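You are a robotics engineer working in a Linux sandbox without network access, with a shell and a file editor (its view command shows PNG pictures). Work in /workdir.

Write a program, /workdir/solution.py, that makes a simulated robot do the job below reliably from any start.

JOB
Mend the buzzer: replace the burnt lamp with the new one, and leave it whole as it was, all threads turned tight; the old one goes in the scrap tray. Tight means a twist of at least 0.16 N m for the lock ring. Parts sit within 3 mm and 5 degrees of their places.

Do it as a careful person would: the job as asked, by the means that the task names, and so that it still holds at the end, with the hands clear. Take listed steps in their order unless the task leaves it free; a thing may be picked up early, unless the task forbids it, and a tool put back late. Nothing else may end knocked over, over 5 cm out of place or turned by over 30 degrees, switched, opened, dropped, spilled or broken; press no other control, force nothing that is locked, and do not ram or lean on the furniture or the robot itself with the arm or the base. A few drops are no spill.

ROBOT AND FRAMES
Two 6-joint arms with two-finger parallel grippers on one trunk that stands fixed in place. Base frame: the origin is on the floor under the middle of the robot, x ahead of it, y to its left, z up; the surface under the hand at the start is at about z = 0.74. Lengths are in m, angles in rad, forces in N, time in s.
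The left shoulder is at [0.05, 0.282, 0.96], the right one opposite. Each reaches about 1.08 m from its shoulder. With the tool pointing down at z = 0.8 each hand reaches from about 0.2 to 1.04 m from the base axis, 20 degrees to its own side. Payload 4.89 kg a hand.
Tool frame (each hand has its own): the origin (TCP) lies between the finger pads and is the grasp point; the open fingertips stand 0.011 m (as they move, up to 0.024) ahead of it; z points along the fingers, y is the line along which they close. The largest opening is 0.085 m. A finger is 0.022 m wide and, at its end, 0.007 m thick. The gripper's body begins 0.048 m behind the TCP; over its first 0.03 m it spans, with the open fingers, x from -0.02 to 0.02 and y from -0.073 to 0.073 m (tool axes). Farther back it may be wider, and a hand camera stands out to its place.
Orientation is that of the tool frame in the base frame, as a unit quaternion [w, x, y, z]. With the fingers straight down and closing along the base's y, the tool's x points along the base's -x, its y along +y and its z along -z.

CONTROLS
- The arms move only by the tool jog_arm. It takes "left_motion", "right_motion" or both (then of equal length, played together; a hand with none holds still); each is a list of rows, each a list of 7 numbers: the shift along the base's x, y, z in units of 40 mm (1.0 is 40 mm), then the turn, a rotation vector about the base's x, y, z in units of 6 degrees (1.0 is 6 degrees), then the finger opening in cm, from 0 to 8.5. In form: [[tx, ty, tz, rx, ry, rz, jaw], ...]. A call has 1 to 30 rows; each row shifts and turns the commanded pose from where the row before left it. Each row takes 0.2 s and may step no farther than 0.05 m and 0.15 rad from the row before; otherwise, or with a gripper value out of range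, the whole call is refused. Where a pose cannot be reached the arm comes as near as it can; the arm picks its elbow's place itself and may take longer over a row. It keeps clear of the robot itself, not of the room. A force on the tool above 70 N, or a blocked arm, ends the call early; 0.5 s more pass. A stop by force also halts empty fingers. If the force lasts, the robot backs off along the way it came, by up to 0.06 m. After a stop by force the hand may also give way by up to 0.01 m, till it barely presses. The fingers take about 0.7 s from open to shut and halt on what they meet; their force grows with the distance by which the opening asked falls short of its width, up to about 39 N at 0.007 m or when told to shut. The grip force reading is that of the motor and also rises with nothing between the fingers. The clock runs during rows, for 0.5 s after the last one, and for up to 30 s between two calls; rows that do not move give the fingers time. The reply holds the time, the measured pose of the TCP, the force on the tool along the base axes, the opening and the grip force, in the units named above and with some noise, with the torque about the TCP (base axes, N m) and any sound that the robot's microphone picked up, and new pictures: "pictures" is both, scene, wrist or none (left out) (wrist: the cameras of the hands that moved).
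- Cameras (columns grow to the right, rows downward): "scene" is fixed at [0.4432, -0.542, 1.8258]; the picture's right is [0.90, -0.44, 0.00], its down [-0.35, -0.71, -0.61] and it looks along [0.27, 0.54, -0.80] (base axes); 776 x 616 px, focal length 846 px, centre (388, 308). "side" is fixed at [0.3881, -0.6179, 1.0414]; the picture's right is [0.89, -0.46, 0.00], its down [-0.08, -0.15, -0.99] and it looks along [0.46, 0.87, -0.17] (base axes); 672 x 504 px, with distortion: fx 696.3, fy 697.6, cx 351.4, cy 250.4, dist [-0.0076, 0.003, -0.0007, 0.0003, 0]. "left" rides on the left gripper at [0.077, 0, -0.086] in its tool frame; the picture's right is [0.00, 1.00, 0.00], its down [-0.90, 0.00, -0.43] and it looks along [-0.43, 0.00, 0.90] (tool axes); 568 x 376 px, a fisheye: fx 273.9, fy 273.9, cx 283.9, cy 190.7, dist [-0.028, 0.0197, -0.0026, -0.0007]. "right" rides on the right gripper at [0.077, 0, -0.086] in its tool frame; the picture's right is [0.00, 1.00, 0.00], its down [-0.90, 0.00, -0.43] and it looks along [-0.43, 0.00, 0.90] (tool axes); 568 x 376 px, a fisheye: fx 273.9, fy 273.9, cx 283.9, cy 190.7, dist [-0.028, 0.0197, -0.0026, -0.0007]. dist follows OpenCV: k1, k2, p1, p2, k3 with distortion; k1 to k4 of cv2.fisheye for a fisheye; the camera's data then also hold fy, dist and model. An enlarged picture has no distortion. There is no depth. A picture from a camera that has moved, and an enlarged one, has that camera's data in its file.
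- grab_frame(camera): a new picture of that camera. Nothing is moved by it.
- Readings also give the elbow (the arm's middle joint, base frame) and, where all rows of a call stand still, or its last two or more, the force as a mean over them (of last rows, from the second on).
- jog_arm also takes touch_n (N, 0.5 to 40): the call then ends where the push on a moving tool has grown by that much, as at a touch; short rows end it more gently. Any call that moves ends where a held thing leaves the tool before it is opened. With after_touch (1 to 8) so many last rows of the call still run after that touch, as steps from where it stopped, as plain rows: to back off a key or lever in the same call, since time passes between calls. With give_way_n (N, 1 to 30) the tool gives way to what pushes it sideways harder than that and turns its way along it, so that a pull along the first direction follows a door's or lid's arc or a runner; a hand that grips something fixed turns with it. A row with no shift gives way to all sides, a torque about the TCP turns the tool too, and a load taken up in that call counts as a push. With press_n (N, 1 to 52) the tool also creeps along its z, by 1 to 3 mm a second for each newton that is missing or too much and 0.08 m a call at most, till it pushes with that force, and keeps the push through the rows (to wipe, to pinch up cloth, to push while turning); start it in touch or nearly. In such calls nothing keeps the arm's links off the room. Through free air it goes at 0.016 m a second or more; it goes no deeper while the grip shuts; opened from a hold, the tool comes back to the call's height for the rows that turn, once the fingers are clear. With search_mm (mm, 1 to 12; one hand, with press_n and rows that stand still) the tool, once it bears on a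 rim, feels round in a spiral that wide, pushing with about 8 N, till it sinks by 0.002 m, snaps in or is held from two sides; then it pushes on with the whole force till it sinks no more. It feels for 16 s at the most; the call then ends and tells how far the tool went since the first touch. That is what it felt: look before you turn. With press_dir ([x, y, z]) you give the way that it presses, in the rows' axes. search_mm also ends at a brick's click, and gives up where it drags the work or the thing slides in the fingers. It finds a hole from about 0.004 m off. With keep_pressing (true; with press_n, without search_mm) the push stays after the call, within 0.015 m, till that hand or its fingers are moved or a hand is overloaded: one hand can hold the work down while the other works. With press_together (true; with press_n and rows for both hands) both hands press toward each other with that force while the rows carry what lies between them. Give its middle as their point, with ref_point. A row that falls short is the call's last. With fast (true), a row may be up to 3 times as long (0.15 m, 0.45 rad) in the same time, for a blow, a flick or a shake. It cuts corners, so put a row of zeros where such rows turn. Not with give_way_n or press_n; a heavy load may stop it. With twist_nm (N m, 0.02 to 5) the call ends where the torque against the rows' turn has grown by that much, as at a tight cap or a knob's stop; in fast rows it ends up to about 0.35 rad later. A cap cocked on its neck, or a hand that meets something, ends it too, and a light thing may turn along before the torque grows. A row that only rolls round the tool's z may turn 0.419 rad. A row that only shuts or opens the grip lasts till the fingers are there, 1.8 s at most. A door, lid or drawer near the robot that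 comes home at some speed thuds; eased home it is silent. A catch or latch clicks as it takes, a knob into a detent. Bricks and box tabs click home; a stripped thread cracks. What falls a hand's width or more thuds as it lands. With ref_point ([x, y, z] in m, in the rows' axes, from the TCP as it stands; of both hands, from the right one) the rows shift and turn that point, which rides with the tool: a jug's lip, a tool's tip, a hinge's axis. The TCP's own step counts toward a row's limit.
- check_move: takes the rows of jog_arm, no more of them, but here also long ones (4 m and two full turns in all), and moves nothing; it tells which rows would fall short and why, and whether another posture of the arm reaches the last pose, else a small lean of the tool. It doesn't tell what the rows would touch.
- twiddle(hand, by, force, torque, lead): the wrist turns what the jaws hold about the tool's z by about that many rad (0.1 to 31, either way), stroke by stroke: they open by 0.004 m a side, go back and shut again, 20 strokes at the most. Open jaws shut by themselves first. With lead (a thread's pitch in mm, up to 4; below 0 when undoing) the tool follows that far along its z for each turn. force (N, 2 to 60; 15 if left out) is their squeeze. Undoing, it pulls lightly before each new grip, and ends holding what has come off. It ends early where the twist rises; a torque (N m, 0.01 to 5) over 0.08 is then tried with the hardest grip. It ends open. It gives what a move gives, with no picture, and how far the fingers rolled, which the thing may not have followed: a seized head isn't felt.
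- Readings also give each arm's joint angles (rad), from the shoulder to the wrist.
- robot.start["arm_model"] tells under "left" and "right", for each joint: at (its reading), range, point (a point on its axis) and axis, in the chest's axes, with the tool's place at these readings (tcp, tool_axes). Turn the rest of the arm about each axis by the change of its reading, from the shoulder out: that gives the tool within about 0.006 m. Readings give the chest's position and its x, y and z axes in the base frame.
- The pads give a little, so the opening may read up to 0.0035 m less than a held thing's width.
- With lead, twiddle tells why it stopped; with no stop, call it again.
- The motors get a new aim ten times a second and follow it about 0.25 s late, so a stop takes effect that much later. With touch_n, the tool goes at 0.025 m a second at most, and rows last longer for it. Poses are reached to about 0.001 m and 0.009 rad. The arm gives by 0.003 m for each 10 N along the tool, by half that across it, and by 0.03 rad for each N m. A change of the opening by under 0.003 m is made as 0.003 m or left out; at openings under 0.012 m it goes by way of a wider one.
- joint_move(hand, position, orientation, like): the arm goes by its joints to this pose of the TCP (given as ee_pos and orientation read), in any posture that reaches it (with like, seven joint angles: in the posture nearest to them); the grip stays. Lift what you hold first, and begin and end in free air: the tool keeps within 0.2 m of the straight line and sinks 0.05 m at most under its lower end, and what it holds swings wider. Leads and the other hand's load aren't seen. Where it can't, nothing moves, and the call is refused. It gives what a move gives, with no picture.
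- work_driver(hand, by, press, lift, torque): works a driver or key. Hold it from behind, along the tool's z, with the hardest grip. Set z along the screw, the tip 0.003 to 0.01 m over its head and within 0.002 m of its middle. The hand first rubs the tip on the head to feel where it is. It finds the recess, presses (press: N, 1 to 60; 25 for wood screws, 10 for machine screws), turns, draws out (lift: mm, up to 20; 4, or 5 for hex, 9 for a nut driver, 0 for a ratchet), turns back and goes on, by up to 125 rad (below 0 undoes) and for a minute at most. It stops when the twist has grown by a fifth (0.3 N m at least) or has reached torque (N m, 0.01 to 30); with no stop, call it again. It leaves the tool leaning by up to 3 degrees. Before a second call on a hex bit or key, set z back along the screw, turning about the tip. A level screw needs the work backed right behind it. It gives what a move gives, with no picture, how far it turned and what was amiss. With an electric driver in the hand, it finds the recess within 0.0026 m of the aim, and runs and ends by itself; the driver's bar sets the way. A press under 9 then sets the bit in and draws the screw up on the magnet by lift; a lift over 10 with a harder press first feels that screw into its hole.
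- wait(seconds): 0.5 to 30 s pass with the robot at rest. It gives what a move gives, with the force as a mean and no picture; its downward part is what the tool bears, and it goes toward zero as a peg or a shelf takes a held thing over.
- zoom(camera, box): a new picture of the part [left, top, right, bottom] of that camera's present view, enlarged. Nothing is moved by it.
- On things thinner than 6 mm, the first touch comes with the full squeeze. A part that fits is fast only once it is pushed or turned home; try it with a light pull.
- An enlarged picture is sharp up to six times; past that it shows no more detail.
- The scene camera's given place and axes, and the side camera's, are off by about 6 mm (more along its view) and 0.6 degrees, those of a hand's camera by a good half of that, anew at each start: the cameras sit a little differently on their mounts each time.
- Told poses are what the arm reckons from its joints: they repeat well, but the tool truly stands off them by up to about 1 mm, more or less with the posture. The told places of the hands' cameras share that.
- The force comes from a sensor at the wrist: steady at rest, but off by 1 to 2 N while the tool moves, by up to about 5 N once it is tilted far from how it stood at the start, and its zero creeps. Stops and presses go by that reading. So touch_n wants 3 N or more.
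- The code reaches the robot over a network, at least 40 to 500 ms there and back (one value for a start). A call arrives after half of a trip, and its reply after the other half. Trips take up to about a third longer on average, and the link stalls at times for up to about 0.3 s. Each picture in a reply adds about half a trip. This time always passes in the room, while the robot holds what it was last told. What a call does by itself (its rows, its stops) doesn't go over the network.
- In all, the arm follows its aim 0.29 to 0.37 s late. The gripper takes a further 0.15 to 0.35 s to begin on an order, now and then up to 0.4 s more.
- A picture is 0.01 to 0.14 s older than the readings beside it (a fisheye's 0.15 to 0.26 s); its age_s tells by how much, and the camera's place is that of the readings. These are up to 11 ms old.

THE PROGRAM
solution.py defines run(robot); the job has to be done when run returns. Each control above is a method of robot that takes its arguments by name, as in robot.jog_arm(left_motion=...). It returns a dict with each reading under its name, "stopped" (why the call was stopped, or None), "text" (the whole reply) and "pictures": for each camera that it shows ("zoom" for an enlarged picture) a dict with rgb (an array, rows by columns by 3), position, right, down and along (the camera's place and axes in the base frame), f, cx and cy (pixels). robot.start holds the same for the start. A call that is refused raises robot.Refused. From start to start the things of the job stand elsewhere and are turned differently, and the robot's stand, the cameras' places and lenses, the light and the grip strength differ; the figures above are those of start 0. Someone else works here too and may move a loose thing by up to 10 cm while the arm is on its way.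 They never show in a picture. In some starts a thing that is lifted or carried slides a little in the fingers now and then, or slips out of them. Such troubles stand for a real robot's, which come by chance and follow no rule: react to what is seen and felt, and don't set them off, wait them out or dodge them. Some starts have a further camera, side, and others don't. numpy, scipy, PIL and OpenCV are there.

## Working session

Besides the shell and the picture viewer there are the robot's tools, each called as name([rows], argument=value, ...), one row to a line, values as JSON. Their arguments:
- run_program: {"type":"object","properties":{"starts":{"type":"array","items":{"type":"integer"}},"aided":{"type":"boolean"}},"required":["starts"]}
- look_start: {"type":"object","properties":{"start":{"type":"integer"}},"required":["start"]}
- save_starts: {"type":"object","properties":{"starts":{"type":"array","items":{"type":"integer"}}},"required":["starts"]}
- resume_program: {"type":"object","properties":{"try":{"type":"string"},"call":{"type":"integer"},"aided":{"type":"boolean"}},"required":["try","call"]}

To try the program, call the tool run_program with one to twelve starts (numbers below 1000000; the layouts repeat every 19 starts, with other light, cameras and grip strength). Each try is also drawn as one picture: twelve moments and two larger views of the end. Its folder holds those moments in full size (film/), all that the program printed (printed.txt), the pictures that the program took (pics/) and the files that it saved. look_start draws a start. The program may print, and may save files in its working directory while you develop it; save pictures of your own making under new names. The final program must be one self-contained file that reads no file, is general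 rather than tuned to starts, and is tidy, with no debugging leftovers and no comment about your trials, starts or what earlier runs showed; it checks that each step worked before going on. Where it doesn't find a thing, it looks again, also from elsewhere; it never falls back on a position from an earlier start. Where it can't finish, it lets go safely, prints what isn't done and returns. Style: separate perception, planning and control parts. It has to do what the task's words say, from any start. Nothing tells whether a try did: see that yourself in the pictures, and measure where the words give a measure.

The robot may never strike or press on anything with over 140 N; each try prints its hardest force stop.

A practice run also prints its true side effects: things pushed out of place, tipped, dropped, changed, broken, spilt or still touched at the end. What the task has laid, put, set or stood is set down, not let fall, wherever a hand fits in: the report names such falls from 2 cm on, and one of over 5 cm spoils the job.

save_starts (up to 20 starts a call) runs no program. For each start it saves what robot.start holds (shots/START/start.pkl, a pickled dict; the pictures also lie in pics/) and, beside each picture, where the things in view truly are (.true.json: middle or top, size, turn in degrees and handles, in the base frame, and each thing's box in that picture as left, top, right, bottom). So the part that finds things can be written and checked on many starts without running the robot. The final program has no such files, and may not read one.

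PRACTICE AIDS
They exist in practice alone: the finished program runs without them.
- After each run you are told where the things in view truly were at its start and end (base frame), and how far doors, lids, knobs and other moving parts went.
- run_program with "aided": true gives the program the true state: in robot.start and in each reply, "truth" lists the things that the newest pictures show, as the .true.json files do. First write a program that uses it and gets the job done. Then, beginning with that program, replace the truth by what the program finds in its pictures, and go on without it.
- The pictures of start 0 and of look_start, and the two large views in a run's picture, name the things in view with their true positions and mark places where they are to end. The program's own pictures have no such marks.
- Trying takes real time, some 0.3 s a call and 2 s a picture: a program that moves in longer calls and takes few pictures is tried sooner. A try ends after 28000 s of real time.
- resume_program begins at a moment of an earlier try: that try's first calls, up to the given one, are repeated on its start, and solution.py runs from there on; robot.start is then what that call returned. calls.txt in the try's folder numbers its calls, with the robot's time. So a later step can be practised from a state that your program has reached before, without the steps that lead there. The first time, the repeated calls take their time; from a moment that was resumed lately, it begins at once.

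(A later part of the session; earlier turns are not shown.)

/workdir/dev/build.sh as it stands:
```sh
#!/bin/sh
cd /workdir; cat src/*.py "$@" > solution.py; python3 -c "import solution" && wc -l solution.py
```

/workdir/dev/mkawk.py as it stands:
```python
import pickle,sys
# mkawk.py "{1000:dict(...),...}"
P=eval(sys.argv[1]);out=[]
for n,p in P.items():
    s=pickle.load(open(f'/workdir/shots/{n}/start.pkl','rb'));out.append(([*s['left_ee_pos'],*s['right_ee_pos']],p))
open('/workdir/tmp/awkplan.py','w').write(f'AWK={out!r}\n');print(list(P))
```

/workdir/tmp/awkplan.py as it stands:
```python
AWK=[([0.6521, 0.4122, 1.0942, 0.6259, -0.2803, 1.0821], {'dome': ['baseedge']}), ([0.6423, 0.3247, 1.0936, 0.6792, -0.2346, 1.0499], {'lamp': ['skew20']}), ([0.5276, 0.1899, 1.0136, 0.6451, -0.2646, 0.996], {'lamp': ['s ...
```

run_program(starts=[2012,2013,2014,2015,2016,2017,2018,2019,2020,2021,2022,2023])

```text
start 2012: the program ran to its end; ended at 880 s after 429 calls; force stops 0; side effects: none; picture: runs/039_start2012/film.png
truly, at the start (base frame, m): red dome middle [0.785, -0.05, 0.811], turned -90.0 degrees; new lamp middle [0.826, -0.211, 0.747], turned 147.0 degrees; lock ring middle [0.785, -0.05, 0.79], turned -90.0 degrees; buzz scrap top [0.715, 0.178, 0.744], turned -87.0 degrees; scrap tray middle [0.715, 0.178, 0.754], turned -87.0 degrees; lamp holder middle [0.765, -0.25, 0.748], turned -90.0 degrees; buzzer base middle [0.785, -0.05, 0.768], turned -90.0 degrees
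truly, at the end (base frame, m): red dome middle [0.784, -0.05, 0.811], turned -90.0 degrees; new lamp middle [0.785, -0.05, 0.804], turned -81.0 degrees; lock ring middle [0.785, -0.05, 0.789], turned 95.0 degrees; burnt lamp middle [0.696, 0.178, 0.752], turned -90.0 degrees; buzz scrap top [0.715, 0.178, 0.744], turned -87.0 degrees; lamp holder middle [0.765, -0.25, 0.748], turned -90.0 degrees; scrap tray middle [0.715, 0.178, 0.754], turned -87.0 degrees
Step: take the lock ring off
Step: take the dome off
Step: put the burnt lamp in the tray
Step: put the new lamp in
Step: press the new lamp home
Step: put the dome on
Step: put the lock ring on
Step: turn the lock ring tight
The lock ring bears a twist of 0.45 N m.
Step: check the work and clear the hands
The buzzer is mended.

start 2013: the program ran to its end; ended at 839 s after 406 calls; force stops 0; side effects: none; picture: runs/039_start2013/film.png
truly, at the start (base frame, m): red dome middle [0.735, -0.05, 0.811], turned -90.0 degrees; new lamp middle [0.575, -0.214, 0.747], turned 173.0 degrees; lock ring middle [0.735, -0.05, 0.79], turned -90.0 degrees; buzz scrap top [0.764, 0.157, 0.744], turned -122.0 degrees; scrap tray middle [0.764, 0.157, 0.754], turned -122.0 degrees; lamp holder middle [0.617, -0.243, 0.748], turned -84.0 degrees; buzzer base middle [0.735, -0.05, 0.768], turned -90.0 degrees
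truly, at the end (base frame, m): red dome middle [0.735, -0.05, 0.811], turned -89.0 degrees; new lamp middle [0.735, -0.05, 0.804], turned -99.0 degrees; lock ring middle [0.735, -0.05, 0.789], turned 96.0 degrees; burnt lamp middle [0.763, 0.153, 0.752], turned 59.0 degrees; buzz scrap top [0.765, 0.157, 0.744], turned -122.0 degrees; lamp holder middle [0.617, -0.243, 0.748], turned -84.0 degrees; scrap tray middle [0.765, 0.157, 0.754], turned -122.0 degrees; buzzer base middle [0.735, -0.05, 0.768], turned -90.0 degrees
Step: take the lock ring off
Step: take the dome off
Step: put the burnt lamp in the tray
Step: put the new lamp in
Step: press the new lamp home
Step: put the dome on
Step: put the lock ring on
Setback: the lock ring slipped out of the fingers
Step: put the lock ring on
Step: turn the lock ring tight
The lock ring bears a twist of 0.45 N m.
Step: check the work and clear the hands
The buzzer is mended.

start 2014: the program ran to its end; ended at 770 s after 358 calls; force stops 0; side effects: none; picture: runs/039_start2014/film.png
truly, at the start (base frame, m): red dome middle [0.785, 0.0, 0.811], turned -90.0 degrees; new lamp middle [0.849, -0.123, 0.747], turned -22.0 degrees; lock ring middle [0.785, 0.0, 0.79], turned -90.0 degrees; buzz scrap top [0.75, 0.25, 0.744], turned -101.0 degrees; lamp holder middle [0.765, -0.2, 0.748], turned -90.0 degrees; scrap tray middle [0.75, 0.25, 0.754], turned -101.0 degrees; buzzer base middle [0.785, 0.0, 0.768], turned -90.0 degrees
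truly, at the end (base frame, m): red dome middle [0.785, -0.001, 0.811], turned -90.0 degrees; new lamp middle [0.785, 0.0, 0.804], turned -81.0 degrees; lock ring middle [0.785, 0.0, 0.789], turned -131.0 degrees; burnt lamp middle [0.738, 0.25, 0.752], turned 89.0 degrees; buzz scrap top [0.75, 0.25, 0.744], turned -101.0 degrees; scrap tray middle [0.75, 0.25, 0.754], turned -101.0 degrees; lamp holder middle [0.765, -0.2, 0.748], turned -90.0 degrees
Step: take the lock ring off
Step: take the dome off
Step: put the burnt lamp in the tray
Step: put the new lamp in
Step: press the new lamp home
Step: put the dome on
Step: put the lock ring on
Step: turn the lock ring tight
The lock ring bears a twist of 0.49 N m.
Step: check the work and clear the hands
The buzzer is mended.

start 2015: the program ran to its end; ended at 824 s after 369 calls; force stops 0; side effects: none; picture: runs/039_start2015/film.png
truly, at the start (base frame, m): red dome middle [0.735, -0.05, 0.811], turned -90.0 degrees; new lamp middle [0.842, -0.113, 0.747], turned -164.0 degrees; lock ring middle [0.735, -0.05, 0.79], turned -90.0 degrees; buzz scrap top [0.744, 0.149, 0.744], turned -63.0 degrees; lamp holder middle [0.715, -0.25, 0.748], turned -90.0 degrees; scrap tray middle [0.744, 0.149, 0.754], turned -63.0 degrees; buzzer base middle [0.735, -0.05, 0.768], turned -90.0 degrees
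truly, at the end (base frame, m): red dome middle [0.735, -0.05, 0.811], turned -90.0 degrees; new lamp middle [0.735, -0.05, 0.804], turned -95.0 degrees; lock ring middle [0.735, -0.05, 0.79], turned -91.0 degrees; burnt lamp middle [0.721, 0.143, 0.751], turned -57.0 degrees; buzz scrap top [0.744, 0.149, 0.744], turned -63.0 degrees; lamp holder middle [0.715, -0.25, 0.748], turned -90.0 degrees; scrap tray middle [0.744, 0.149, 0.754], turned -63.0 degrees; buzzer base middle [0.735, -0.05, 0.768], turned -90.0 degrees
Step: take the lock ring off
Step: take the dome off
Step: put the burnt lamp in the tray
Step: put the new lamp in
Step: press the new lamp home
Step: put the dome on
Step: put the lock ring on
Step: turn the lock ring tight
The lock ring bears a twist of 0.49 N m.
Step: check the work and clear the hands
The buzzer is mended.

start 2016: the program ran to its end; ended at 732 s after 351 calls; force stops 0; side effects: none; picture: runs/039_start2016/film.png
truly, at the start (base frame, m): red dome middle [0.735, 0.0, 0.811], turned -90.0 degrees; new lamp middle [0.618, 0.058, 0.747], turned 51.0 degrees; lock ring middle [0.735, 0.0, 0.79], turned -90.0 degrees; buzz scrap top [0.744, 0.198, 0.744], turned -104.0 degrees; lamp holder middle [0.715, -0.2, 0.748], turned -90.0 degrees; scrap tray middle [0.744, 0.198, 0.754], turned -104.0 degrees; buzzer base middle [0.735, 0.0, 0.768], turned -90.0 degrees
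truly, at the end (base frame, m): red dome middle [0.735, 0.001, 0.811], turned -91.0 degrees; new lamp middle [0.735, 0.0, 0.804], turned 91.0 degrees; lock ring middle [0.735, 0.0, 0.789], turned 95.0 degrees; burnt lamp middle [0.743, 0.199, 0.752], turned -89.0 degrees; buzz scrap top [0.744, 0.198, 0.744], turned -104.0 degrees; lamp holder middle [0.715, -0.2, 0.748], turned -90.0 degrees; scrap tray middle [0.744, 0.198, 0.754], turned -104.0 degrees
Step: take the lock ring off
Step: take the dome off
Step: put the burnt lamp in the tray
Step: put the new lamp in
Step: press the new lamp home
Step: put the dome on
Step: put the lock ring on
Step: turn the lock ring tight
The lock ring bears a twist of 0.54 N m.
Step: check the work and clear the hands
The buzzer is mended.

start 2017: the program ran to its end; ended at 892 s after 360 calls; force stops 0; side effects: none; picture: runs/039_start2017/film.png
truly, at the start (base frame, m): red dome middle [0.735, 0.0, 0.811], turned -90.0 degrees; new lamp middle [0.761, -0.264, 0.747], turned 1.0 degrees; lock ring middle [0.735, 0.0, 0.79], turned -90.0 degrees; buzz scrap top [0.625, 0.206, 0.744], turned -70.0 degrees; scrap tray middle [0.625, 0.206, 0.754], turned -70.0 degrees; lamp holder middle [0.715, -0.2, 0.748], turned -90.0 degrees; buzzer base middle [0.735, 0.0, 0.768], turned -90.0 degrees; leaflet middle [0.96, -0.128, 0.873], turned -79.0 degrees
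truly, at the end (base frame, m): red dome middle [0.734, 0.0, 0.811], turned -90.0 degrees; new lamp middle [0.735, 0.0, 0.804], turned -81.0 degrees; lock ring middle [0.735, 0.0, 0.789], turned -135.0 degrees; burnt lamp middle [0.605, 0.198, 0.752], turned 120.0 degrees; buzz scrap top [0.625, 0.206, 0.744], turned -70.0 degrees; scrap tray middle [0.625, 0.206, 0.754], turned -70.0 degrees; lamp holder middle [0.715, -0.2, 0.748], turned -90.0 degrees
Step: take the lock ring off
Step: take the dome off
Step: put the burnt lamp in the tray
Step: put the new lamp in
Step: press the new lamp home
Step: put the dome on
Step: put the lock ring on
Step: turn the lock ring tight
The lock ring bears a twist of 0.47 N m.
Step: check the work and clear the hands
The buzzer is mended.

start 2018: the program ran to its end; ended at 879 s after 395 calls; force stops 0; side effects: none; picture: runs/039_start2018/film.png
truly, at the start (base frame, m): red dome middle [0.785, 0.0, 0.811], turned -90.0 degrees; new lamp middle [0.874, -0.011, 0.747], turned 82.0 degrees; lock ring middle [0.785, 0.0, 0.79], turned -90.0 degrees; buzz scrap top [0.829, 0.174, 0.744], turned -96.0 degrees; lamp holder middle [0.765, -0.2, 0.748], turned -90.0 degrees; buzzer base middle [0.785, 0.0, 0.768], turned -90.0 degrees; scrap tray middle [0.829, 0.174, 0.754], turned -96.0 degrees; leaflet middle [1.056, -0.046, 0.873], turned -90.0 degrees
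truly, at the end (base frame, m): red dome middle [0.785, 0.001, 0.811], turned -89.0 degrees; new lamp middle [0.785, 0.0, 0.804], turned -99.0 degrees; lock ring middle [0.785, 0.0, 0.789], turned 102.0 degrees; burnt lamp middle [0.813, 0.174, 0.752], turned 120.0 degrees; buzz scrap top [0.829, 0.174, 0.744], turned -96.0 degrees; lamp holder middle [0.765, -0.2, 0.748], turned -90.0 degrees; scrap tray middle [0.829, 0.174, 0.754], turned -96.0 degrees
Step: take the lock ring off
Step: take the dome off
Step: put the burnt lamp in the tray
Step: put the new lamp in
Step: press the new lamp home
Step: put the dome on
Step: put the lock ring on
Setback: the lock ring is not where it was
Step: put the lock ring on
Step: turn the lock ring tight
The lock ring bears a twist of 0.47 N m.
Step: check the work and clear the hands
The buzzer is mended.

start 2019: the program ran to its end; ended at 791 s after 361 calls; force stops 0; side effects: none; picture: runs/039_start2019/film.png
truly, at the start (base frame, m): red dome middle [0.735, -0.05, 0.811], turned -90.0 degrees; new lamp middle [0.6, -0.086, 0.747], turned 76.0 degrees; lock ring middle [0.735, -0.05, 0.79], turned -90.0 degrees; buzz scrap top [0.635, 0.165, 0.744], turned -68.0 degrees; scrap tray middle [0.635, 0.165, 0.754], turned -68.0 degrees; lamp holder middle [0.715, -0.25, 0.748], turned -90.0 degrees; buzzer base middle [0.735, -0.05, 0.768], turned -90.0 degrees
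truly, at the end (base frame, m): red dome middle [0.735, -0.05, 0.811], turned -83.0 degrees; new lamp middle [0.735, -0.051, 0.804], turned -85.0 degrees; lock ring middle [0.735, -0.051, 0.789], turned 95.0 degrees; burnt lamp middle [0.623, 0.158, 0.752], turned 120.0 degrees; buzz scrap top [0.635, 0.165, 0.744], turned -68.0 degrees; lamp holder middle [0.715, -0.25, 0.748], turned -90.0 degrees; scrap tray middle [0.635, 0.165, 0.754], turned -68.0 degrees; buzzer base middle [0.735, -0.051, 0.768], turned -90.0 degrees
Step: take the lock ring off
Step: take the dome off
Step: put the burnt lamp in the tray
Step: put the new lamp in
Step: press the new lamp home
Step: put the dome on
Step: put the lock ring on
Step: turn the lock ring tight
The lock ring bears a twist of 0.47 N m.
Step: check the work and clear the hands
The buzzer is mended.

start 2020: the program ran to its end; ended at 885 s after 375 calls; force stops 0; side effects: none; picture: runs/039_start2020/film.png
truly, at the start (base frame, m): red dome middle [0.785, -0.05, 0.811], turned -90.0 degrees; new lamp middle [0.885, -0.184, 0.747], turned -127.0 degrees; lock ring middle [0.785, -0.05, 0.79], turned -90.0 degrees; buzz scrap top [0.87, 0.172, 0.744], turned -120.0 degrees; lamp holder middle [0.765, -0.25, 0.748], turned -90.0 degrees; buzzer base middle [0.785, -0.05, 0.768], turned -90.0 degrees; scrap tray middle [0.87, 0.172, 0.754], turned -120.0 degrees
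truly, at the end (base frame, m): red dome middle [0.785, -0.05, 0.811], turned -90.0 degrees; new lamp middle [0.785, -0.05, 0.804], turned -98.0 degrees; lock ring middle [0.785, -0.05, 0.79], turned -91.0 degrees; burnt lamp middle [0.871, 0.171, 0.752], turned 149.0 degrees; buzz scrap top [0.87, 0.172, 0.744], turned -120.0 degrees; lamp holder middle [0.765, -0.25, 0.748], turned -90.0 degrees
Step: take the lock ring off
Step: take the dome off
Step: put the burnt lamp in the tray
Step: put the new lamp in
Step: press the new lamp home
Step: put the dome on
Step: put the lock ring on
Step: turn the lock ring tight
The lock ring bears a twist of 0.61 N m.
Step: check the work and clear the hands
The buzzer is mended.

start 2021: the program ran to its end; ended at 772 s after 368 calls; force stops 0; side effects: none; picture: runs/039_start2021/film.png
truly, at the start (base frame, m): red dome middle [0.785, 0.05, 0.811], turned -90.0 degrees; new lamp middle [0.688, -0.057, 0.747], turned -11.0 degrees; lock ring middle [0.785, 0.05, 0.79], turned -90.0 degrees; buzz scrap top [0.783, 0.301, 0.744], turned -118.0 degrees; lamp holder middle [0.765, -0.15, 0.748], turned -90.0 degrees; scrap tray middle [0.783, 0.301, 0.754], turned -118.0 degrees; buzzer base middle [0.785, 0.05, 0.768], turned -90.0 degrees
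truly, at the end (base frame, m): red dome middle [0.785, 0.05, 0.811], turned -90.0 degrees; new lamp middle [0.785, 0.05, 0.804], turned -89.0 degrees; lock ring middle [0.785, 0.05, 0.79], turned 126.0 degrees; burnt lamp middle [0.782, 0.298, 0.752], turned -118.0 degrees; buzz scrap top [0.783, 0.301, 0.744], turned -118.0 degrees; scrap tray middle [0.783, 0.301, 0.754], turned -118.0 degrees; lamp holder middle [0.765, -0.15, 0.748], turned -90.0 degrees
Step: take the lock ring off
Step: take the dome off
Step: put the burnt lamp in the tray
Step: put the new lamp in
Step: press the new lamp home
Step: put the dome on
Step: put the lock ring on
Step: turn the lock ring tight
The lock ring bears a twist of 0.48 N m.
Step: check the work and clear the hands
The buzzer is mended.

start 2022: the program ran to its end; ended at 787 s after 360 calls; force stops 0; side effects: none; picture: runs/039_start2022/film.png
truly, at the start (base frame, m): red dome middle [0.785, 0.05, 0.811], turned -90.0 degrees; new lamp middle [0.579, -0.147, 0.747], turned 92.0 degrees; lock ring middle [0.785, 0.05, 0.79], turned -90.0 degrees; buzz scrap top [0.82, 0.274, 0.744], turned -62.0 degrees; lamp holder middle [0.765, -0.15, 0.748], turned -90.0 degrees; scrap tray middle [0.82, 0.274, 0.754], turned -62.0 degrees; buzzer base middle [0.785, 0.05, 0.768], turned -90.0 degrees
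truly, at the end (base frame, m): red dome middle [0.784, 0.049, 0.811], turned -92.0 degrees; new lamp middle [0.784, 0.048, 0.804], turned -91.0 degrees; lock ring middle [0.784, 0.048, 0.789], turned 88.0 degrees; burnt lamp middle [0.799, 0.261, 0.752], turned 119.0 degrees; buzz scrap top [0.82, 0.274, 0.744], turned -62.0 degrees; scrap tray middle [0.82, 0.274, 0.754], turned -62.0 degrees; lamp holder middle [0.765, -0.15, 0.748], turned -90.0 degrees
Step: take the lock ring off
Step: take the dome off
Step: put the burnt lamp in the tray
Step: put the new lamp in
Step: press the new lamp home
Step: put the dome on
Step: put the lock ring on
Step: turn the lock ring tight
The lock ring bears a twist of 0.48 N m.
Step: check the work and clear the hands
The buzzer is mended.

start 2023: the program ran to its end; ended at 874 s after 370 calls; force stops 0; side effects: none; picture: runs/039_start2023/film.png
truly, at the start (base frame, m): red dome middle [0.785, -0.05, 0.811], turned -90.0 degrees; new lamp middle [0.617, -0.141, 0.747], turned -126.0 degrees; lock ring middle [0.785, -0.05, 0.79], turned -90.0 degrees; buzz scrap top [0.707, 0.191, 0.744], turned -60.0 degrees; lamp holder middle [0.664, -0.161, 0.748], turned -87.0 degrees; scrap tray middle [0.707, 0.191, 0.754], turned -60.0 degrees; buzzer base middle [0.785, -0.05, 0.768], turned -90.0 degrees
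truly, at the end (base frame, m): red dome middle [0.784, -0.051, 0.811], turned -92.0 degrees; new lamp middle [0.784, -0.051, 0.804], turned -82.0 degrees; lock ring middle [0.784, -0.051, 0.789], turned 91.0 degrees; burnt lamp middle [0.695, 0.182, 0.752], turned 120.0 degrees; buzz scrap top [0.707, 0.191, 0.744], turned -60.0 degrees; lamp holder middle [0.664, -0.161, 0.748], turned -87.0 degrees; scrap tray middle [0.707, 0.191, 0.754], turned -60.0 degrees
Step: take the lock ring off
Step: take the dome off
Step: put the burnt lamp in the tray
Step: put the new lamp in
Step: press the new lamp home
Step: put the dome on
Step: put the lock ring on
Step: turn the lock ring tight
The lock ring bears a twist of 0.49 N m.
Step: check the work and clear the hands
The buzzer is mended.
```

View /workdir/runs/039_start2013/film.png

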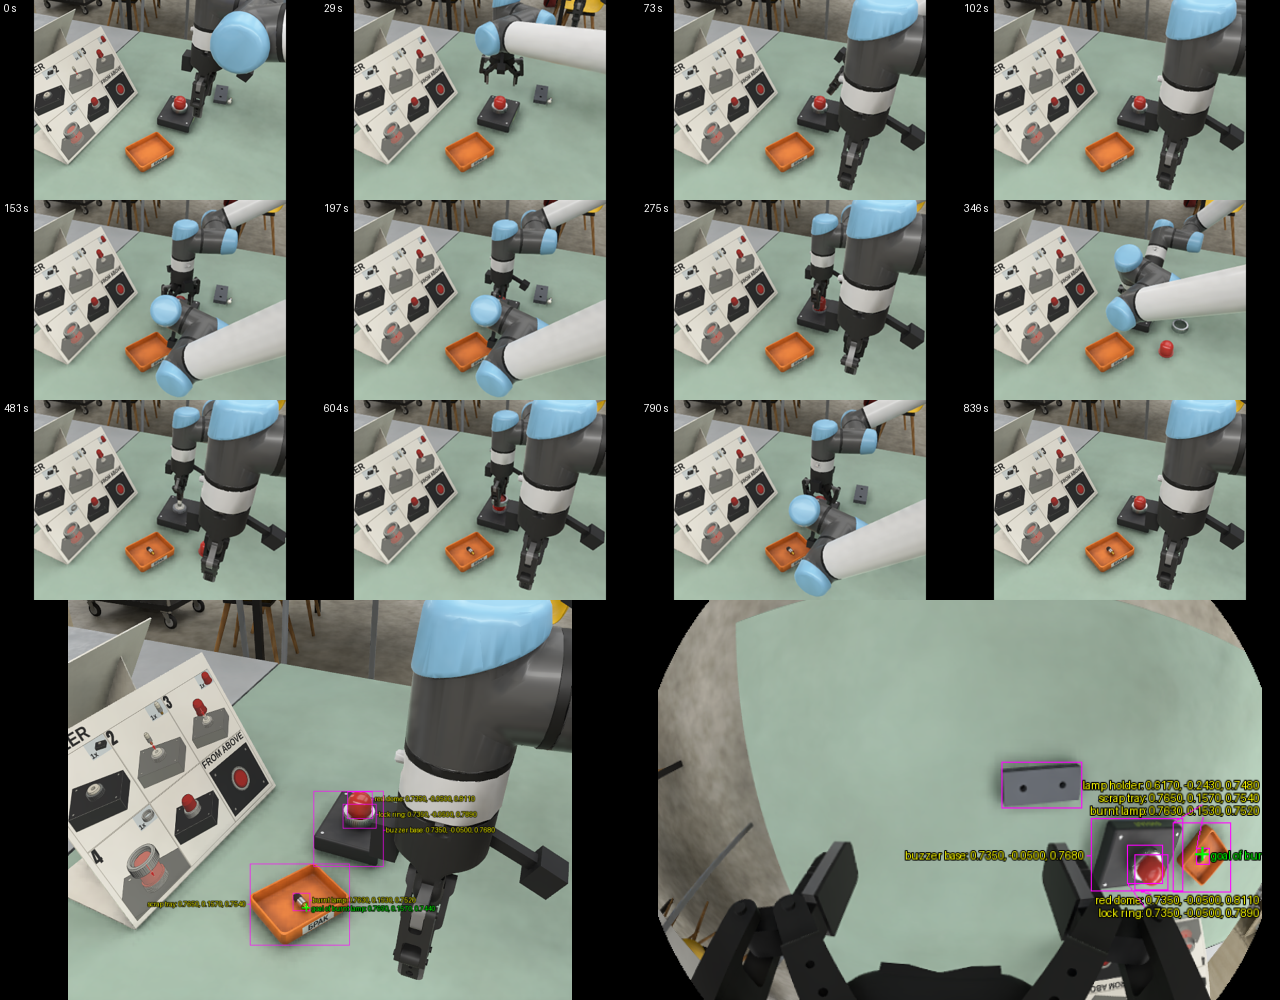

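```bash
cd /workdir && cp solution.py bak/solution_039_clean.py && cp -r src bak/src_039; ls runs/039_start2013 runs/039_start2013/film; grep -c . runs/039_start2013/calls.txt; grep -n -i "heard\|left the tool\|thud" runs/039_start2013/calls.txt | head; sed -n 1,5p runs/039_start2013/calls.txt | cut -c1-300
```

```text
runs/039_start2013:
calls.txt
film
film.png
pics
printed.txt
solution.py

runs/039_start2013/film:
00_0s.png
01_29s.png
02_73s.png
03_102s.png
04_153s.png
05_197s.png
06_275s.png
07_346s.png
08_481s.png
09_604s.png
10_790s.png
11_839s.png
406
1 0.1 s check_move
2 2.0 s jog_arm
3 2.0 s check_move
4 4.5 s jog_arm
5 4.6 s grab_frame
```

```bash
cd /workdir && python3 dev/mkawk.py "{1031:dict(lamp=['holderedge'],dome=['baseedge']),1023:dict(lamp=['skew30'],dome=[96,'skew30']),1024:dict(lamp=['skew40'],ring=[90,'skew20']),1026:dict(lamp=['skew60']),1027:dict(lamp=['skew70'],dome=[96,'skew70']),1028:dict(lamp=['skew80'],ring=[90,'skew60']),1033:dict(dome=['baseedge']),1034:dict(dome=['baseedge'],ring=['baseedge']),1035:dict(dome=['holderedge']),1036:dict(dome=['rim']),1037:dict(lamp=['wall'],dome=['baseedge']),1038:dict(ring=['askew2'])}" && dev/build.sh dev/log.py tmp/awkplan.py dev/awk.py
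```

```text
[1031, 1023, 1024, 1026, 1027, 1028, 1033, 1034, 1035, 1036, 1037, 1038]
2300 solution.py
```

run_program(starts=[1031,1023,1024,1026,1027,1028,1033,1034,1035,1036,1037,1038], aided=true)

```text
start 1031: the program ran to its end; ended at 1004 s after 476 calls; force stops 0; side effects: none; picture: runs/040_start1031/film.png
truly, at the start (base frame, m): red dome middle [0.735, -0.05, 0.811], turned -90.0 degrees; new lamp middle [0.6, -0.086, 0.747], turned 76.0 degrees; lock ring middle [0.735, -0.05, 0.79], turned -90.0 degrees; buzz scrap top [0.635, 0.165, 0.744], turned -68.0 degrees; scrap tray middle [0.635, 0.165, 0.754], turned -68.0 degrees; lamp holder middle [0.715, -0.25, 0.748], turned -90.0 degrees; buzzer base middle [0.735, -0.05, 0.768], turned -90.0 degrees
truly, at the end (base frame, m): red dome middle [0.735, -0.051, 0.811], turned 75.0 degrees; new lamp middle [0.735, -0.05, 0.804], turned -84.0 degrees; lock ring middle [0.735, -0.05, 0.789], turned 93.0 degrees; burnt lamp middle [0.623, 0.151, 0.751], turned 120.0 degrees; buzz scrap top [0.635, 0.165, 0.744], turned -68.0 degrees; lamp holder middle [0.715, -0.25, 0.748], turned -90.0 degrees; scrap tray middle [0.635, 0.165, 0.754], turned -68.0 degrees; buzzer base middle [0.735, -0.05, 0.768], turned -90.0 degrees
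[189] AWK new lamp ['holderedge']
[206] AWK -> [0.678, -0.248, 0.753] 121
[276] AWK red dome ['baseedge']
[291] AWK -> [0.696, -0.167, 0.762] 96
[452] The lock ring bears a twist of 0.51 N m.
[476] The buzzer is mended.
calls 476 pics 71 cpu 38 t 1004.2

start 1023: the program ran to its end; ended at 1446 s after 611 calls; force stops 0; side effects: none; picture: runs/040_start1023/film.png
truly, at the start (base frame, m): red dome middle [0.785, 0.05, 0.811], turned -90.0 degrees; new lamp middle [0.827, -0.25, 0.747], turned 90.0 degrees; lock ring middle [0.785, 0.05, 0.79], turned -90.0 degrees; buzz scrap top [0.807, 0.249, 0.744], turned -105.0 degrees; lamp holder middle [0.765, -0.15, 0.748], turned -90.0 degrees; buzzer base middle [0.785, 0.05, 0.768], turned -90.0 degrees; scrap tray middle [0.807, 0.249, 0.754], turned -105.0 degrees
truly, at the end (base frame, m): red dome middle [0.785, 0.051, 0.811], turned 20.0 degrees; new lamp middle [0.785, 0.05, 0.804], turned -147.0 degrees; lock ring middle [0.785, 0.05, 0.789], turned -131.0 degrees; burnt lamp middle [0.808, 0.246, 0.752], turned -119.0 degrees; buzz scrap top [0.807, 0.249, 0.744], turned -105.0 degrees; scrap tray middle [0.807, 0.249, 0.754], turned -105.0 degrees; lamp holder middle [0.765, -0.15, 0.748], turned -90.0 degrees
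[197] AWK new lamp ['skew30']
[210] Setback: the fingers missed the new lamp
[252] Setback: the fingers missed the new lamp
[393] AWK red dome [96, 'skew30']
[410] AWK -> [0.539, 0.228, 0.763] 96
[456] Setback: the red dome is not where it was
[586] The lock ring bears a twist of 0.50 N m.
[611] The buzzer is mended.
calls 611 pics 112 cpu 79 t 1445.4

start 1024: the program ran to its end; ended at 923 s after 444 calls; force stops 0; side effects: none; picture: runs/040_start1024/film.png
truly, at the start (base frame, m): red dome middle [0.785, -0.05, 0.811], turned -90.0 degrees; new lamp middle [0.826, -0.211, 0.747], turned 147.0 degrees; lock ring middle [0.785, -0.05, 0.79], turned -90.0 degrees; buzz scrap top [0.715, 0.178, 0.744], turned -87.0 degrees; scrap tray middle [0.715, 0.178, 0.754], turned -87.0 degrees; lamp holder middle [0.765, -0.25, 0.748], turned -90.0 degrees; buzzer base middle [0.785, -0.05, 0.768], turned -90.0 degrees
truly, at the end (base frame, m): red dome middle [0.783, -0.051, 0.811], turned -89.0 degrees; new lamp middle [0.784, -0.051, 0.804], turned -99.0 degrees; lock ring middle [0.784, -0.051, 0.789], turned -175.0 degrees; burnt lamp middle [0.695, 0.171, 0.751], turned 87.0 degrees; buzz scrap top [0.715, 0.178, 0.744], turned -87.0 degrees; lamp holder middle [0.765, -0.25, 0.748], turned -90.0 degrees; scrap tray middle [0.715, 0.178, 0.754], turned -87.0 degrees
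[191] AWK new lamp ['skew40']
[204] Setback: the fingers missed the new lamp
[298] AWK lock ring [90, 'skew20']
[307] Setback: the lock ring slipped out of the fingers
[420] The lock ring bears a twist of 0.45 N m.
[444] The buzzer is mended.
calls 444 pics 68 cpu 29 t 923.2

start 1026: the program ran to its end; ended at 913 s after 393 calls; force stops 0; side effects: none; picture: runs/040_start1026/film.png
truly, at the start (base frame, m): red dome middle [0.785, 0.0, 0.811], turned -90.0 degrees; new lamp middle [0.849, -0.123, 0.747], turned -22.0 degrees; lock ring middle [0.785, 0.0, 0.79], turned -90.0 degrees; buzz scrap top [0.75, 0.25, 0.744], turned -101.0 degrees; lamp holder middle [0.765, -0.2, 0.748], turned -90.0 degrees; buzzer base middle [0.785, 0.0, 0.768], turned -90.0 degrees; scrap tray middle [0.75, 0.25, 0.754], turned -101.0 degrees
truly, at the end (base frame, m): red dome middle [0.785, -0.001, 0.811], turned -88.0 degrees; new lamp middle [0.785, 0.0, 0.804], turned -99.0 degrees; lock ring middle [0.785, 0.0, 0.789], turned -131.0 degrees; burnt lamp middle [0.732, 0.253, 0.752], turned -90.0 degrees; buzz scrap top [0.75, 0.25, 0.744], turned -101.0 degrees; scrap tray middle [0.75, 0.25, 0.754], turned -101.0 degrees; lamp holder middle [0.765, -0.2, 0.748], turned -90.0 degrees
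[198] AWK new lamp ['skew60']
[252] Setback: the red dome is not where it was
[369] The lock ring bears a twist of 0.60 N m.
[393] The buzzer is mended.
calls 393 pics 59 cpu 27 t 912.5

start 1027: the program ran to its end; ended at 1017 s after 436 calls; force stops 0; side effects: none; picture: runs/040_start1027/film.png
truly, at the start (base frame, m): red dome middle [0.735, -0.05, 0.811], turned -90.0 degrees; new lamp middle [0.842, -0.113, 0.747], turned -164.0 degrees; lock ring middle [0.735, -0.05, 0.79], turned -90.0 degrees; buzz scrap top [0.744, 0.149, 0.744], turned -63.0 degrees; lamp holder middle [0.715, -0.25, 0.748], turned -90.0 degrees; scrap tray middle [0.744, 0.149, 0.754], turned -63.0 degrees; buzzer base middle [0.735, -0.05, 0.768], turned -90.0 degrees
truly, at the end (base frame, m): red dome middle [0.734, -0.051, 0.811], turned -63.0 degrees; new lamp middle [0.734, -0.051, 0.804], turned -101.0 degrees; lock ring middle [0.734, -0.051, 0.789], turned 94.0 degrees; burnt lamp middle [0.73, 0.135, 0.751], turned 124.0 degrees; buzz scrap top [0.744, 0.149, 0.744], turned -63.0 degrees; lamp holder middle [0.715, -0.25, 0.748], turned -90.0 degrees; scrap tray middle [0.744, 0.149, 0.754], turned -63.0 degrees; buzzer base middle [0.734, -0.051, 0.768], turned -91.0 degrees
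[187] AWK new lamp ['skew70']
[200] Setback: the fingers missed the new lamp
[273] AWK red dome [96, 'skew70']
[279] Setback: the red dome is not where it was
[412] The lock ring bears a twist of 0.43 N m.
[436] The buzzer is mended.
calls 436 pics 68 cpu 33 t 1016.7

start 1028: the program ran to its end; ended at 1162 s after 521 calls; force stops 0; side effects: none; picture: runs/040_start1028/film.png
truly, at the start (base frame, m): red dome middle [0.735, 0.0, 0.811], turned -90.0 degrees; new lamp middle [0.618, 0.058, 0.747], turned 51.0 degrees; lock ring middle [0.735, 0.0, 0.79], turned -90.0 degrees; buzz scrap top [0.744, 0.198, 0.744], turned -104.0 degrees; scrap tray middle [0.744, 0.198, 0.754], turned -104.0 degrees; lamp holder middle [0.715, -0.2, 0.748], turned -90.0 degrees; buzzer base middle [0.735, 0.0, 0.768], turned -90.0 degrees
truly, at the end (base frame, m): red dome middle [0.734, 0.0, 0.811], turned -91.0 degrees; new lamp middle [0.734, 0.0, 0.804], turned 97.0 degrees; lock ring middle [0.734, 0.0, 0.789], turned -116.0 degrees; burnt lamp middle [0.728, 0.203, 0.752], turned -90.0 degrees; buzz scrap top [0.744, 0.198, 0.744], turned -104.0 degrees; lamp holder middle [0.715, -0.2, 0.748], turned -90.0 degrees; scrap tray middle [0.744, 0.198, 0.754], turned -104.0 degrees
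[199] AWK new lamp ['skew80']
[268] AWK lock ring [90, 'skew60']
[283] AWK -> [0.571, -0.065, 0.77] 90
[317] Setback: the fingers missed the lock ring
[497] The lock ring bears a twist of 0.58 N m.
[521] The buzzer is mended.
calls 521 pics 83 cpu 111 t 1161.8

start 1033: the program ran to its end; ended at 922 s after 427 calls; force stops 0; side effects: none; picture: runs/040_start1033/film.png
truly, at the start (base frame, m): red dome middle [0.785, 0.05, 0.811], turned -90.0 degrees; new lamp middle [0.688, -0.057, 0.747], turned -11.0 degrees; lock ring middle [0.785, 0.05, 0.79], turned -90.0 degrees; buzz scrap top [0.783, 0.301, 0.744], turned -118.0 degrees; scrap tray middle [0.783, 0.301, 0.754], turned -118.0 degrees; lamp holder middle [0.765, -0.15, 0.748], turned -90.0 degrees; buzzer base middle [0.785, 0.05, 0.768], turned -90.0 degrees
truly, at the end (base frame, m): red dome middle [0.784, 0.049, 0.811], turned 164.0 degrees; new lamp middle [0.784, 0.049, 0.804], turned -91.0 degrees; lock ring middle [0.784, 0.049, 0.789], turned 94.0 degrees; burnt lamp middle [0.774, 0.295, 0.752], turned 56.0 degrees; buzz scrap top [0.783, 0.301, 0.744], turned -118.0 degrees; scrap tray middle [0.783, 0.301, 0.754], turned -118.0 degrees; lamp holder middle [0.765, -0.15, 0.748], turned -90.0 degrees
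[221] AWK red dome ['baseedge']
[238] AWK -> [0.707, 0.141, 0.762] 96
[402] The lock ring bears a twist of 0.50 N m.
[427] The buzzer is mended.
calls 427 pics 61 cpu 25 t 922.0

start 1034: the program ran to its end; ended at 998 s after 482 calls; force stops 0; side effects: none; picture: runs/040_start1034/film.png
truly, at the start (base frame, m): red dome middle [0.785, 0.05, 0.811], turned -90.0 degrees; new lamp middle [0.579, -0.147, 0.747], turned 92.0 degrees; lock ring middle [0.785, 0.05, 0.79], turned -90.0 degrees; buzz scrap top [0.82, 0.274, 0.744], turned -62.0 degrees; scrap tray middle [0.82, 0.274, 0.754], turned -62.0 degrees; lamp holder middle [0.765, -0.15, 0.748], turned -90.0 degrees; buzzer base middle [0.785, 0.05, 0.768], turned -90.0 degrees
truly, at the end (base frame, m): red dome middle [0.785, 0.05, 0.811], turned 157.0 degrees; new lamp middle [0.785, 0.05, 0.804], turned -90.0 degrees; lock ring middle [0.785, 0.05, 0.789], turned 115.0 degrees; burnt lamp middle [0.818, 0.269, 0.752], turned 30.0 degrees; buzz scrap top [0.82, 0.274, 0.744], turned -62.0 degrees; scrap tray middle [0.82, 0.274, 0.754], turned -62.0 degrees; lamp holder middle [0.765, -0.15, 0.748], turned -90.0 degrees
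[222] AWK red dome ['baseedge']
[239] AWK -> [0.781, 0.175, 0.762] 96
[313] AWK lock ring ['baseedge']
[330] AWK -> [0.665, 0.081, 0.748] 180
[457] The lock ring bears a twist of 0.47 N m.
[482] The buzzer is mended.
calls 482 pics 73 cpu 36 t 997.8

start 1035: the program ran to its end; ended at 910 s after 410 calls; force stops 0; side effects: none; picture: runs/040_start1035/film.png
truly, at the start (base frame, m): red dome middle [0.785, -0.05, 0.811], turned -90.0 degrees; new lamp middle [0.617, -0.141, 0.747], turned -126.0 degrees; lock ring middle [0.785, -0.05, 0.79], turned -90.0 degrees; buzz scrap top [0.707, 0.191, 0.744], turned -60.0 degrees; lamp holder middle [0.664, -0.161, 0.748], turned -87.0 degrees; scrap tray middle [0.707, 0.191, 0.754], turned -60.0 degrees; buzzer base middle [0.785, -0.05, 0.768], turned -90.0 degrees; leaflet middle [1.006, -0.096, 0.873], turned -100.0 degrees
truly, at the end (base frame, m): red dome middle [0.784, -0.051, 0.811], turned -100.0 degrees; new lamp middle [0.784, -0.051, 0.804], turned -82.0 degrees; lock ring middle [0.784, -0.051, 0.789], turned 93.0 degrees; burnt lamp middle [0.697, 0.178, 0.752], turned 120.0 degrees; buzz scrap top [0.707, 0.191, 0.744], turned -60.0 degrees; scrap tray middle [0.707, 0.191, 0.754], turned -60.0 degrees; lamp holder middle [0.664, -0.161, 0.748], turned -87.0 degrees
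[238] AWK red dome ['holderedge']
[253] AWK -> [0.617, -0.159, 0.769] 25
[386] The lock ring bears a twist of 0.47 N m.
[410] The buzzer is mended.
calls 410 pics 59 cpu 27 t 909.9

start 1036: the program ran to its end; ended at 964 s after 420 calls; force stops 0; side effects: none; picture: runs/040_start1036/film.png
truly, at the start (base frame, m): red dome middle [0.735, 0.05, 0.811], turned -90.0 degrees; new lamp middle [0.643, -0.11, 0.747], turned -101.0 degrees; lock ring middle [0.735, 0.05, 0.79], turned -90.0 degrees; buzz scrap top [0.649, 0.229, 0.744], turned -118.0 degrees; lamp holder middle [0.602, -0.048, 0.748], turned -81.0 degrees; scrap tray middle [0.649, 0.229, 0.754], turned -118.0 degrees; buzzer base middle [0.735, 0.05, 0.768], turned -90.0 degrees; leaflet middle [0.956, 0.104, 0.873], turned -83.0 degrees
truly, at the end (base frame, m): red dome middle [0.735, 0.05, 0.811], turned 75.0 degrees; new lamp middle [0.735, 0.05, 0.804], turned -99.0 degrees; lock ring middle [0.735, 0.05, 0.789], turned -131.0 degrees; burnt lamp middle [0.637, 0.234, 0.752], turned -120.0 degrees; buzz scrap top [0.649, 0.229, 0.744], turned -118.0 degrees; scrap tray middle [0.649, 0.229, 0.754], turned -118.0 degrees; lamp holder middle [0.602, -0.048, 0.748], turned -81.0 degrees; buzzer base middle [0.735, 0.05, 0.768], turned -90.0 degrees
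[242] AWK red dome ['rim']
[259] AWK -> [0.502, 0.074, 0.763] 96
[394] The lock ring bears a twist of 0.44 N m.
[420] The buzzer is mended.
calls 420 pics 61 cpu 26 t 964.3

start 1037: the program ran to its end; ended at 1125 s after 519 calls; force stops 0; side effects: none; picture: runs/040_start1037/film.png
truly, at the start (base frame, m): red dome middle [0.785, 0.05, 0.811], turned -90.0 degrees; new lamp middle [0.809, -0.262, 0.747], turned -91.0 degrees; lock ring middle [0.785, 0.05, 0.79], turned -90.0 degrees; buzz scrap top [0.786, 0.264, 0.744], turned -100.0 degrees; lamp holder middle [0.765, -0.15, 0.748], turned -90.0 degrees; scrap tray middle [0.786, 0.264, 0.754], turned -100.0 degrees; buzzer base middle [0.785, 0.05, 0.768], turned -90.0 degrees
truly, at the end (base frame, m): red dome middle [0.784, 0.049, 0.811], turned 134.0 degrees; new lamp middle [0.784, 0.049, 0.804], turned -47.0 degrees; lock ring middle [0.784, 0.049, 0.789], turned -133.0 degrees; burnt lamp middle [0.784, 0.263, 0.752], turned 89.0 degrees; buzz scrap top [0.786, 0.264, 0.744], turned -100.0 degrees; scrap tray middle [0.786, 0.264, 0.754], turned -100.0 degrees; lamp holder middle [0.765, -0.15, 0.748], turned -90.0 degrees
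[200] AWK new lamp ['wall']
[206] Setback: the new lamp is not where it was
[281] AWK red dome ['baseedge']
[298] AWK -> [0.686, 0.097, 0.763] 96
[495] The lock ring bears a twist of 0.56 N m.
[519] The buzzer is mended.
calls 519 pics 71 cpu 36 t 1125.0

start 1038: the program ran to its end; ended at 905 s after 399 calls; force stops 0; side effects: none; picture: runs/040_start1038/film.png
truly, at the start (base frame, m): red dome middle [0.785, -0.1, 0.811], turned -90.0 degrees; new lamp middle [0.648, -0.179, 0.747], turned -149.0 degrees; lock ring middle [0.785, -0.1, 0.79], turned -90.0 degrees; buzz scrap top [0.841, 0.065, 0.744], turned -93.0 degrees; lamp holder middle [0.765, -0.3, 0.748], turned -90.0 degrees; scrap tray middle [0.841, 0.065, 0.754], turned -93.0 degrees; buzzer base middle [0.785, -0.1, 0.768], turned -90.0 degrees
truly, at the end (base frame, m): red dome middle [0.784, -0.1, 0.811], turned -84.0 degrees; new lamp middle [0.784, -0.1, 0.804], turned -99.0 degrees; lock ring middle [0.784, -0.1, 0.789], turned -105.0 degrees; burnt lamp middle [0.839, 0.064, 0.752], turned 150.0 degrees; buzz scrap top [0.841, 0.065, 0.744], turned -93.0 degrees; lamp holder middle [0.765, -0.3, 0.748], turned -90.0 degrees; buzzer base middle [0.784, -0.1, 0.768], turned -90.0 degrees
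[261] AWK lock ring ['askew2']
[276] AWK -> [0.645, -0.045, 0.748] 0
[375] The lock ring bears a twist of 0.45 N m.
[399] The buzzer is mended.
calls 399 pics 59 cpu 27 t 904.8
```

```bash
cd /workdir && for n in 1023 1024 1027 1028; do echo "#### $n"; grep -B5 -A1 "Setback: the fingers missed" runs/040_start$n/trace.txt | cut -c1-250; done; grep -n -A3 "AWK -> \[0.651" runs/038_start1031/trace.txt | cut -c1-200; grep -B3 "AWK -> \[0.651" runs/038_start1031/trace.txt | cut -c1-200
```

```text
#### 1023
207 g/insert_lamp/take_for_fitting/take/check_loose/close_up/close_up pic#32
    match_near new lamp pics[32] q=0.85 at [ 0.8273 -0.2501  0.748 ] tilt=90 head=-90 vs believed [-0.1 -0.   0.1] 0.4deg err=[ 0.3 -0.1  1. ] truetilt=90 (0.4s)
208 t=492.0 g/insert_lamp/take_for_fitting/take/move R p=[0.8277, -0.2501, 0.8155] yaw=60 lean=0 F=[0.9, 0.0, -0.3] Tz=0.02 w=0.0403 g=0.0
209 t=498.6 g/insert_lamp/take_for_fitting/take/feel R p=[0.8277, -0.2505, 0.7626] yaw=60 lean=0 F=[0.7, -0.6, 1.8] Tz=0.03 w=0.0403 g=0.4
210 t=500.9 g/insert_lamp/take_for_fitting/take/grip/set_jaw R p=[0.8277, -0.25, 0.7645] yaw=60 lean=0 F=[-0.7, -0.2, 5.8] Tz=-0.01 w=0.0148 g=33.6
=== Setback: the fingers missed the new lamp
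211 t=502.3 let_go/free/feel R p=[0.8277, -0.25, 0.7645] yaw=60 lean=0 F=[0.5, -0.3, 0.8] Tz=0.01 w=0.0148 g=34.1 STOP[stopped in row 3 (right hand): the force on the tool changed by as much as was asked; the ]
--
    match_near new lamp pics[41] q=0.76 at [ 0.8273 -0.2507  0.7483] tilt=90 head=-121 vs believed [ 0.4 -0.2  0.3] 0.1deg err=[ 0.3 -0.7  1.3] truetilt=90 (0.4s)
249 t=576.4 g/insert_lamp/take_for_fitting/take/move R p=[0.818, -0.2664, 0.8168] yaw=-121 lean=45 F=[-1.2, -0.3, -0.6] Tz=-0.05 w=0.03 g=0.1
250 t=583.5 g/insert_lamp/take_for_fitting/take/feel R p=[0.8179, -0.2663, 0.7649] yaw=-121 lean=45 F=[-1.2, 0.0, 0.7] Tz=-0.04 w=0.03 g=0.1 STOP[stopped in row 29 (right hand): the force on the tool changed by as much as was asked; the] >> new lamp[
251 t=585.2 g/insert_lamp/take_for_fitting/take/withdraw R p=[0.8176, -0.2663, 0.7657] yaw=-121 lean=45 F=[-1.1, -0.1, -0.1] Tz=-0.08 w=0.03 g=0.0
252 t=587.2 g/insert_lamp/take_for_fitting/take/grip/set_jaw R p=[0.8176, -0.2663, 0.7657] yaw=-121 lean=45 F=[-1.0, -0.4, -0.3] Tz=-0.04 w=0.0 g=26.7
=== Setback: the fingers missed the new lamp
253 t=590.2 let_go/free/back_out/withdraw R p=[0.7959, -0.3032, 0.823] yaw=-121 lean=45 F=[-1.1, 0.1, -0.7] Tz=-0.09 w=0.0 g=26.9
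#### 1024
201 g/insert_lamp/take_for_fitting/take/check_loose/close_up/close_up pic#32
    match_near new lamp pics[32] q=0.79 at [ 0.8256 -0.2114  0.7475] tilt=90 head=-33 vs believed [-0.  -0.   0.3] 0.1deg err=[-0.4 -0.4  0.5] truetilt=90 (0.4s)
202 t=417.0 g/insert_lamp/take_for_fitting/take/move R p=[0.8264, -0.2126, 0.8155] yaw=7 lean=0 F=[0.0, 0.3, 0.6] Tz=0.0 w=0.044 g=0.0
203 t=423.5 g/insert_lamp/take_for_fitting/take/feel R p=[0.8259, -0.2123, 0.7616] yaw=7 lean=0 F=[0.2, -0.3, 0.4] Tz=0.01 w=0.044 g=0.1
204 t=425.3 g/insert_lamp/take_for_fitting/take/grip/set_jaw R p=[0.826, -0.2118, 0.7638] yaw=7 lean=0 F=[-0.3, 1.6, 4.5] Tz=0.01 w=0.0147 g=41.6 >> new lamp[0.829, -0.211, 0.747]y97.0t90
=== Setback: the fingers missed the new lamp
205 t=426.5 let_go/free/feel R p=[0.826, -0.2118, 0.7638] yaw=7 lean=0 F=[-0.1, -0.2, 1.6] Tz=-0.01 w=0.0147 g=41.5 STOP[stopped in row 3 (right hand): the force on the tool changed by as much as was asked; the ] >> new lamp[0.829, -0.211, 0.748]y96.
#### 1027
197 g/insert_lamp/take_for_fitting/take/check_loose/close_up/close_up pic#32
    match_near new lamp pics[32] q=0.78 at [ 0.8418 -0.1127  0.7479] tilt=90 head=16 vs believed [-0.   0.   0.3] 0.3deg err=[-0.2  0.3  0.9] truetilt=90 (0.4s)
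198 t=456.4 g/insert_lamp/take_for_fitting/take/move R p=[0.8469, -0.1194, 0.8153] yaw=-53 lean=0 F=[-0.4, -0.6, 0.3] Tz=0.02 w=0.0505 g=0.1
199 t=463.2 g/insert_lamp/take_for_fitting/take/feel R p=[0.8462, -0.1195, 0.762] yaw=-53 lean=0 F=[-1.0, -0.3, 1.0] Tz=0.03 w=0.0505 g=0.1
200 t=465.8 g/insert_lamp/take_for_fitting/take/grip/set_jaw R p=[0.8464, -0.1195, 0.7644] yaw=-54 lean=0 F=[-1.8, -0.6, 3.9] Tz=0.03 w=0.0273 g=36.8 >> new lamp[0.837, -0.113, 0.747]y96.0t90
=== Setback: the fingers missed the new lamp
201 t=467.1 let_go/free/feel R p=[0.8464, -0.1195, 0.7644] yaw=-54 lean=0 F=[-0.9, -0.2, 2.2] Tz=0.02 w=0.0273 g=37.6 STOP[stopped in row 3 (right hand): the force on the tool changed by as much as was asked; the ]
#### 1028
314 g/put_on_ring/take_for_fitting/take/check_loose/close_up/close_up pic#50
    match_near lock ring pics[50] q=0.58 at [ 0.571  -0.0641  0.7694] tilt=90 head=0 vs believed [ 0.1  0.2 -0.2] 0.0deg err=[ 0.   0.9 -0.6] truetilt=90 (0.4s)
315 t=644.9 g/put_on_ring/take_for_fitting/take/move R p=[0.5699, -0.064, 0.837] yaw=61 lean=0 F=[0.7, -0.1, 0.6] Tz=0.02 w=0.0645 g=0.0
316 t=650.9 g/put_on_ring/take_for_fitting/take/feel R p=[0.5702, -0.0637, 0.787] yaw=60 lean=0 F=[0.6, 0.0, 0.3] Tz=0.02 w=0.0645 g=0.0
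317 t=652.8 g/put_on_ring/take_for_fitting/take/grip/set_jaw R p=[0.5702, -0.0636, 0.7872] yaw=60 lean=0 F=[0.8, 0.1, 0.7] Tz=0.01 w=0.0172 g=36.1 >> lock ring[0.569, -0.066, 0.769]y-120.0t91
=== Setback: the fingers missed the lock ring
318 t=654.0 let_go/free/feel R p=[0.5702, -0.0636, 0.7872] yaw=60 lean=0 F=[0.7, 0.1, 1.0] Tz=0.0 w=0.0172 g=35.7 STOP[stopped in row 3 (right hand): the force on the tool changed by as much as was asked; the ]
267:=== AWK -> [0.651, -0.09, 0.762] 96
268-289 t=604.7 g/take_stock/survey/set_jaw R p=[0.671, -0.0204, 0.8831] yaw=-0 lean=0 F=[-0.1, -0.6, -0.3] Tz=0.01 w=0.0851 g=0.1
269-291 t=608.0 g/take_stock/survey/travel/try_travel/move R p=[0.6106, -0.1596, 1.0501] yaw=-0 lean=0 F=[-0.1, -0.7, -0.2] Tz=0.01 w=0.0851 g=0.1
270-293 t=611.2 g/take_stock/survey/travel/try_travel/move L p=[0.6101, 0.1599, 1.0509] yaw=0 lean=0 F=[-0.7, 0.4, -1.0] Tz=0.01 w=0.0851 g=0.1
286 t=598.9 g/feel R p=[0.6715, -0.0205, 0.8129] yaw=-0 lean=0 F=[0.0, -0.6, 0.3] Tz=0.02 w=0.0433 g=31.9
287 t=600.5 g/release/set_jaw R p=[0.6715, -0.0205, 0.8129] yaw=-0 lean=0 F=[0.3, -0.7, 0.1] Tz=0.03 w=0.0654 g=0.1 >> red dome[0.624, -0.091, 0.763]y168.0t96 lock ring[0.551, 0.01, 0.748]y135.0t0
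288 t=603.2 g/withdraw R p=[0.671, -0.0204, 0.8831] yaw=-0 lean=0 F=[0.0, -0.6, -0.3] Tz=0.01 w=0.0654 g=0.0 >> red dome[0.651, -0.09, 0.762]y7.0t96
=== AWK -> [0.651, -0.09, 0.762] 96
```

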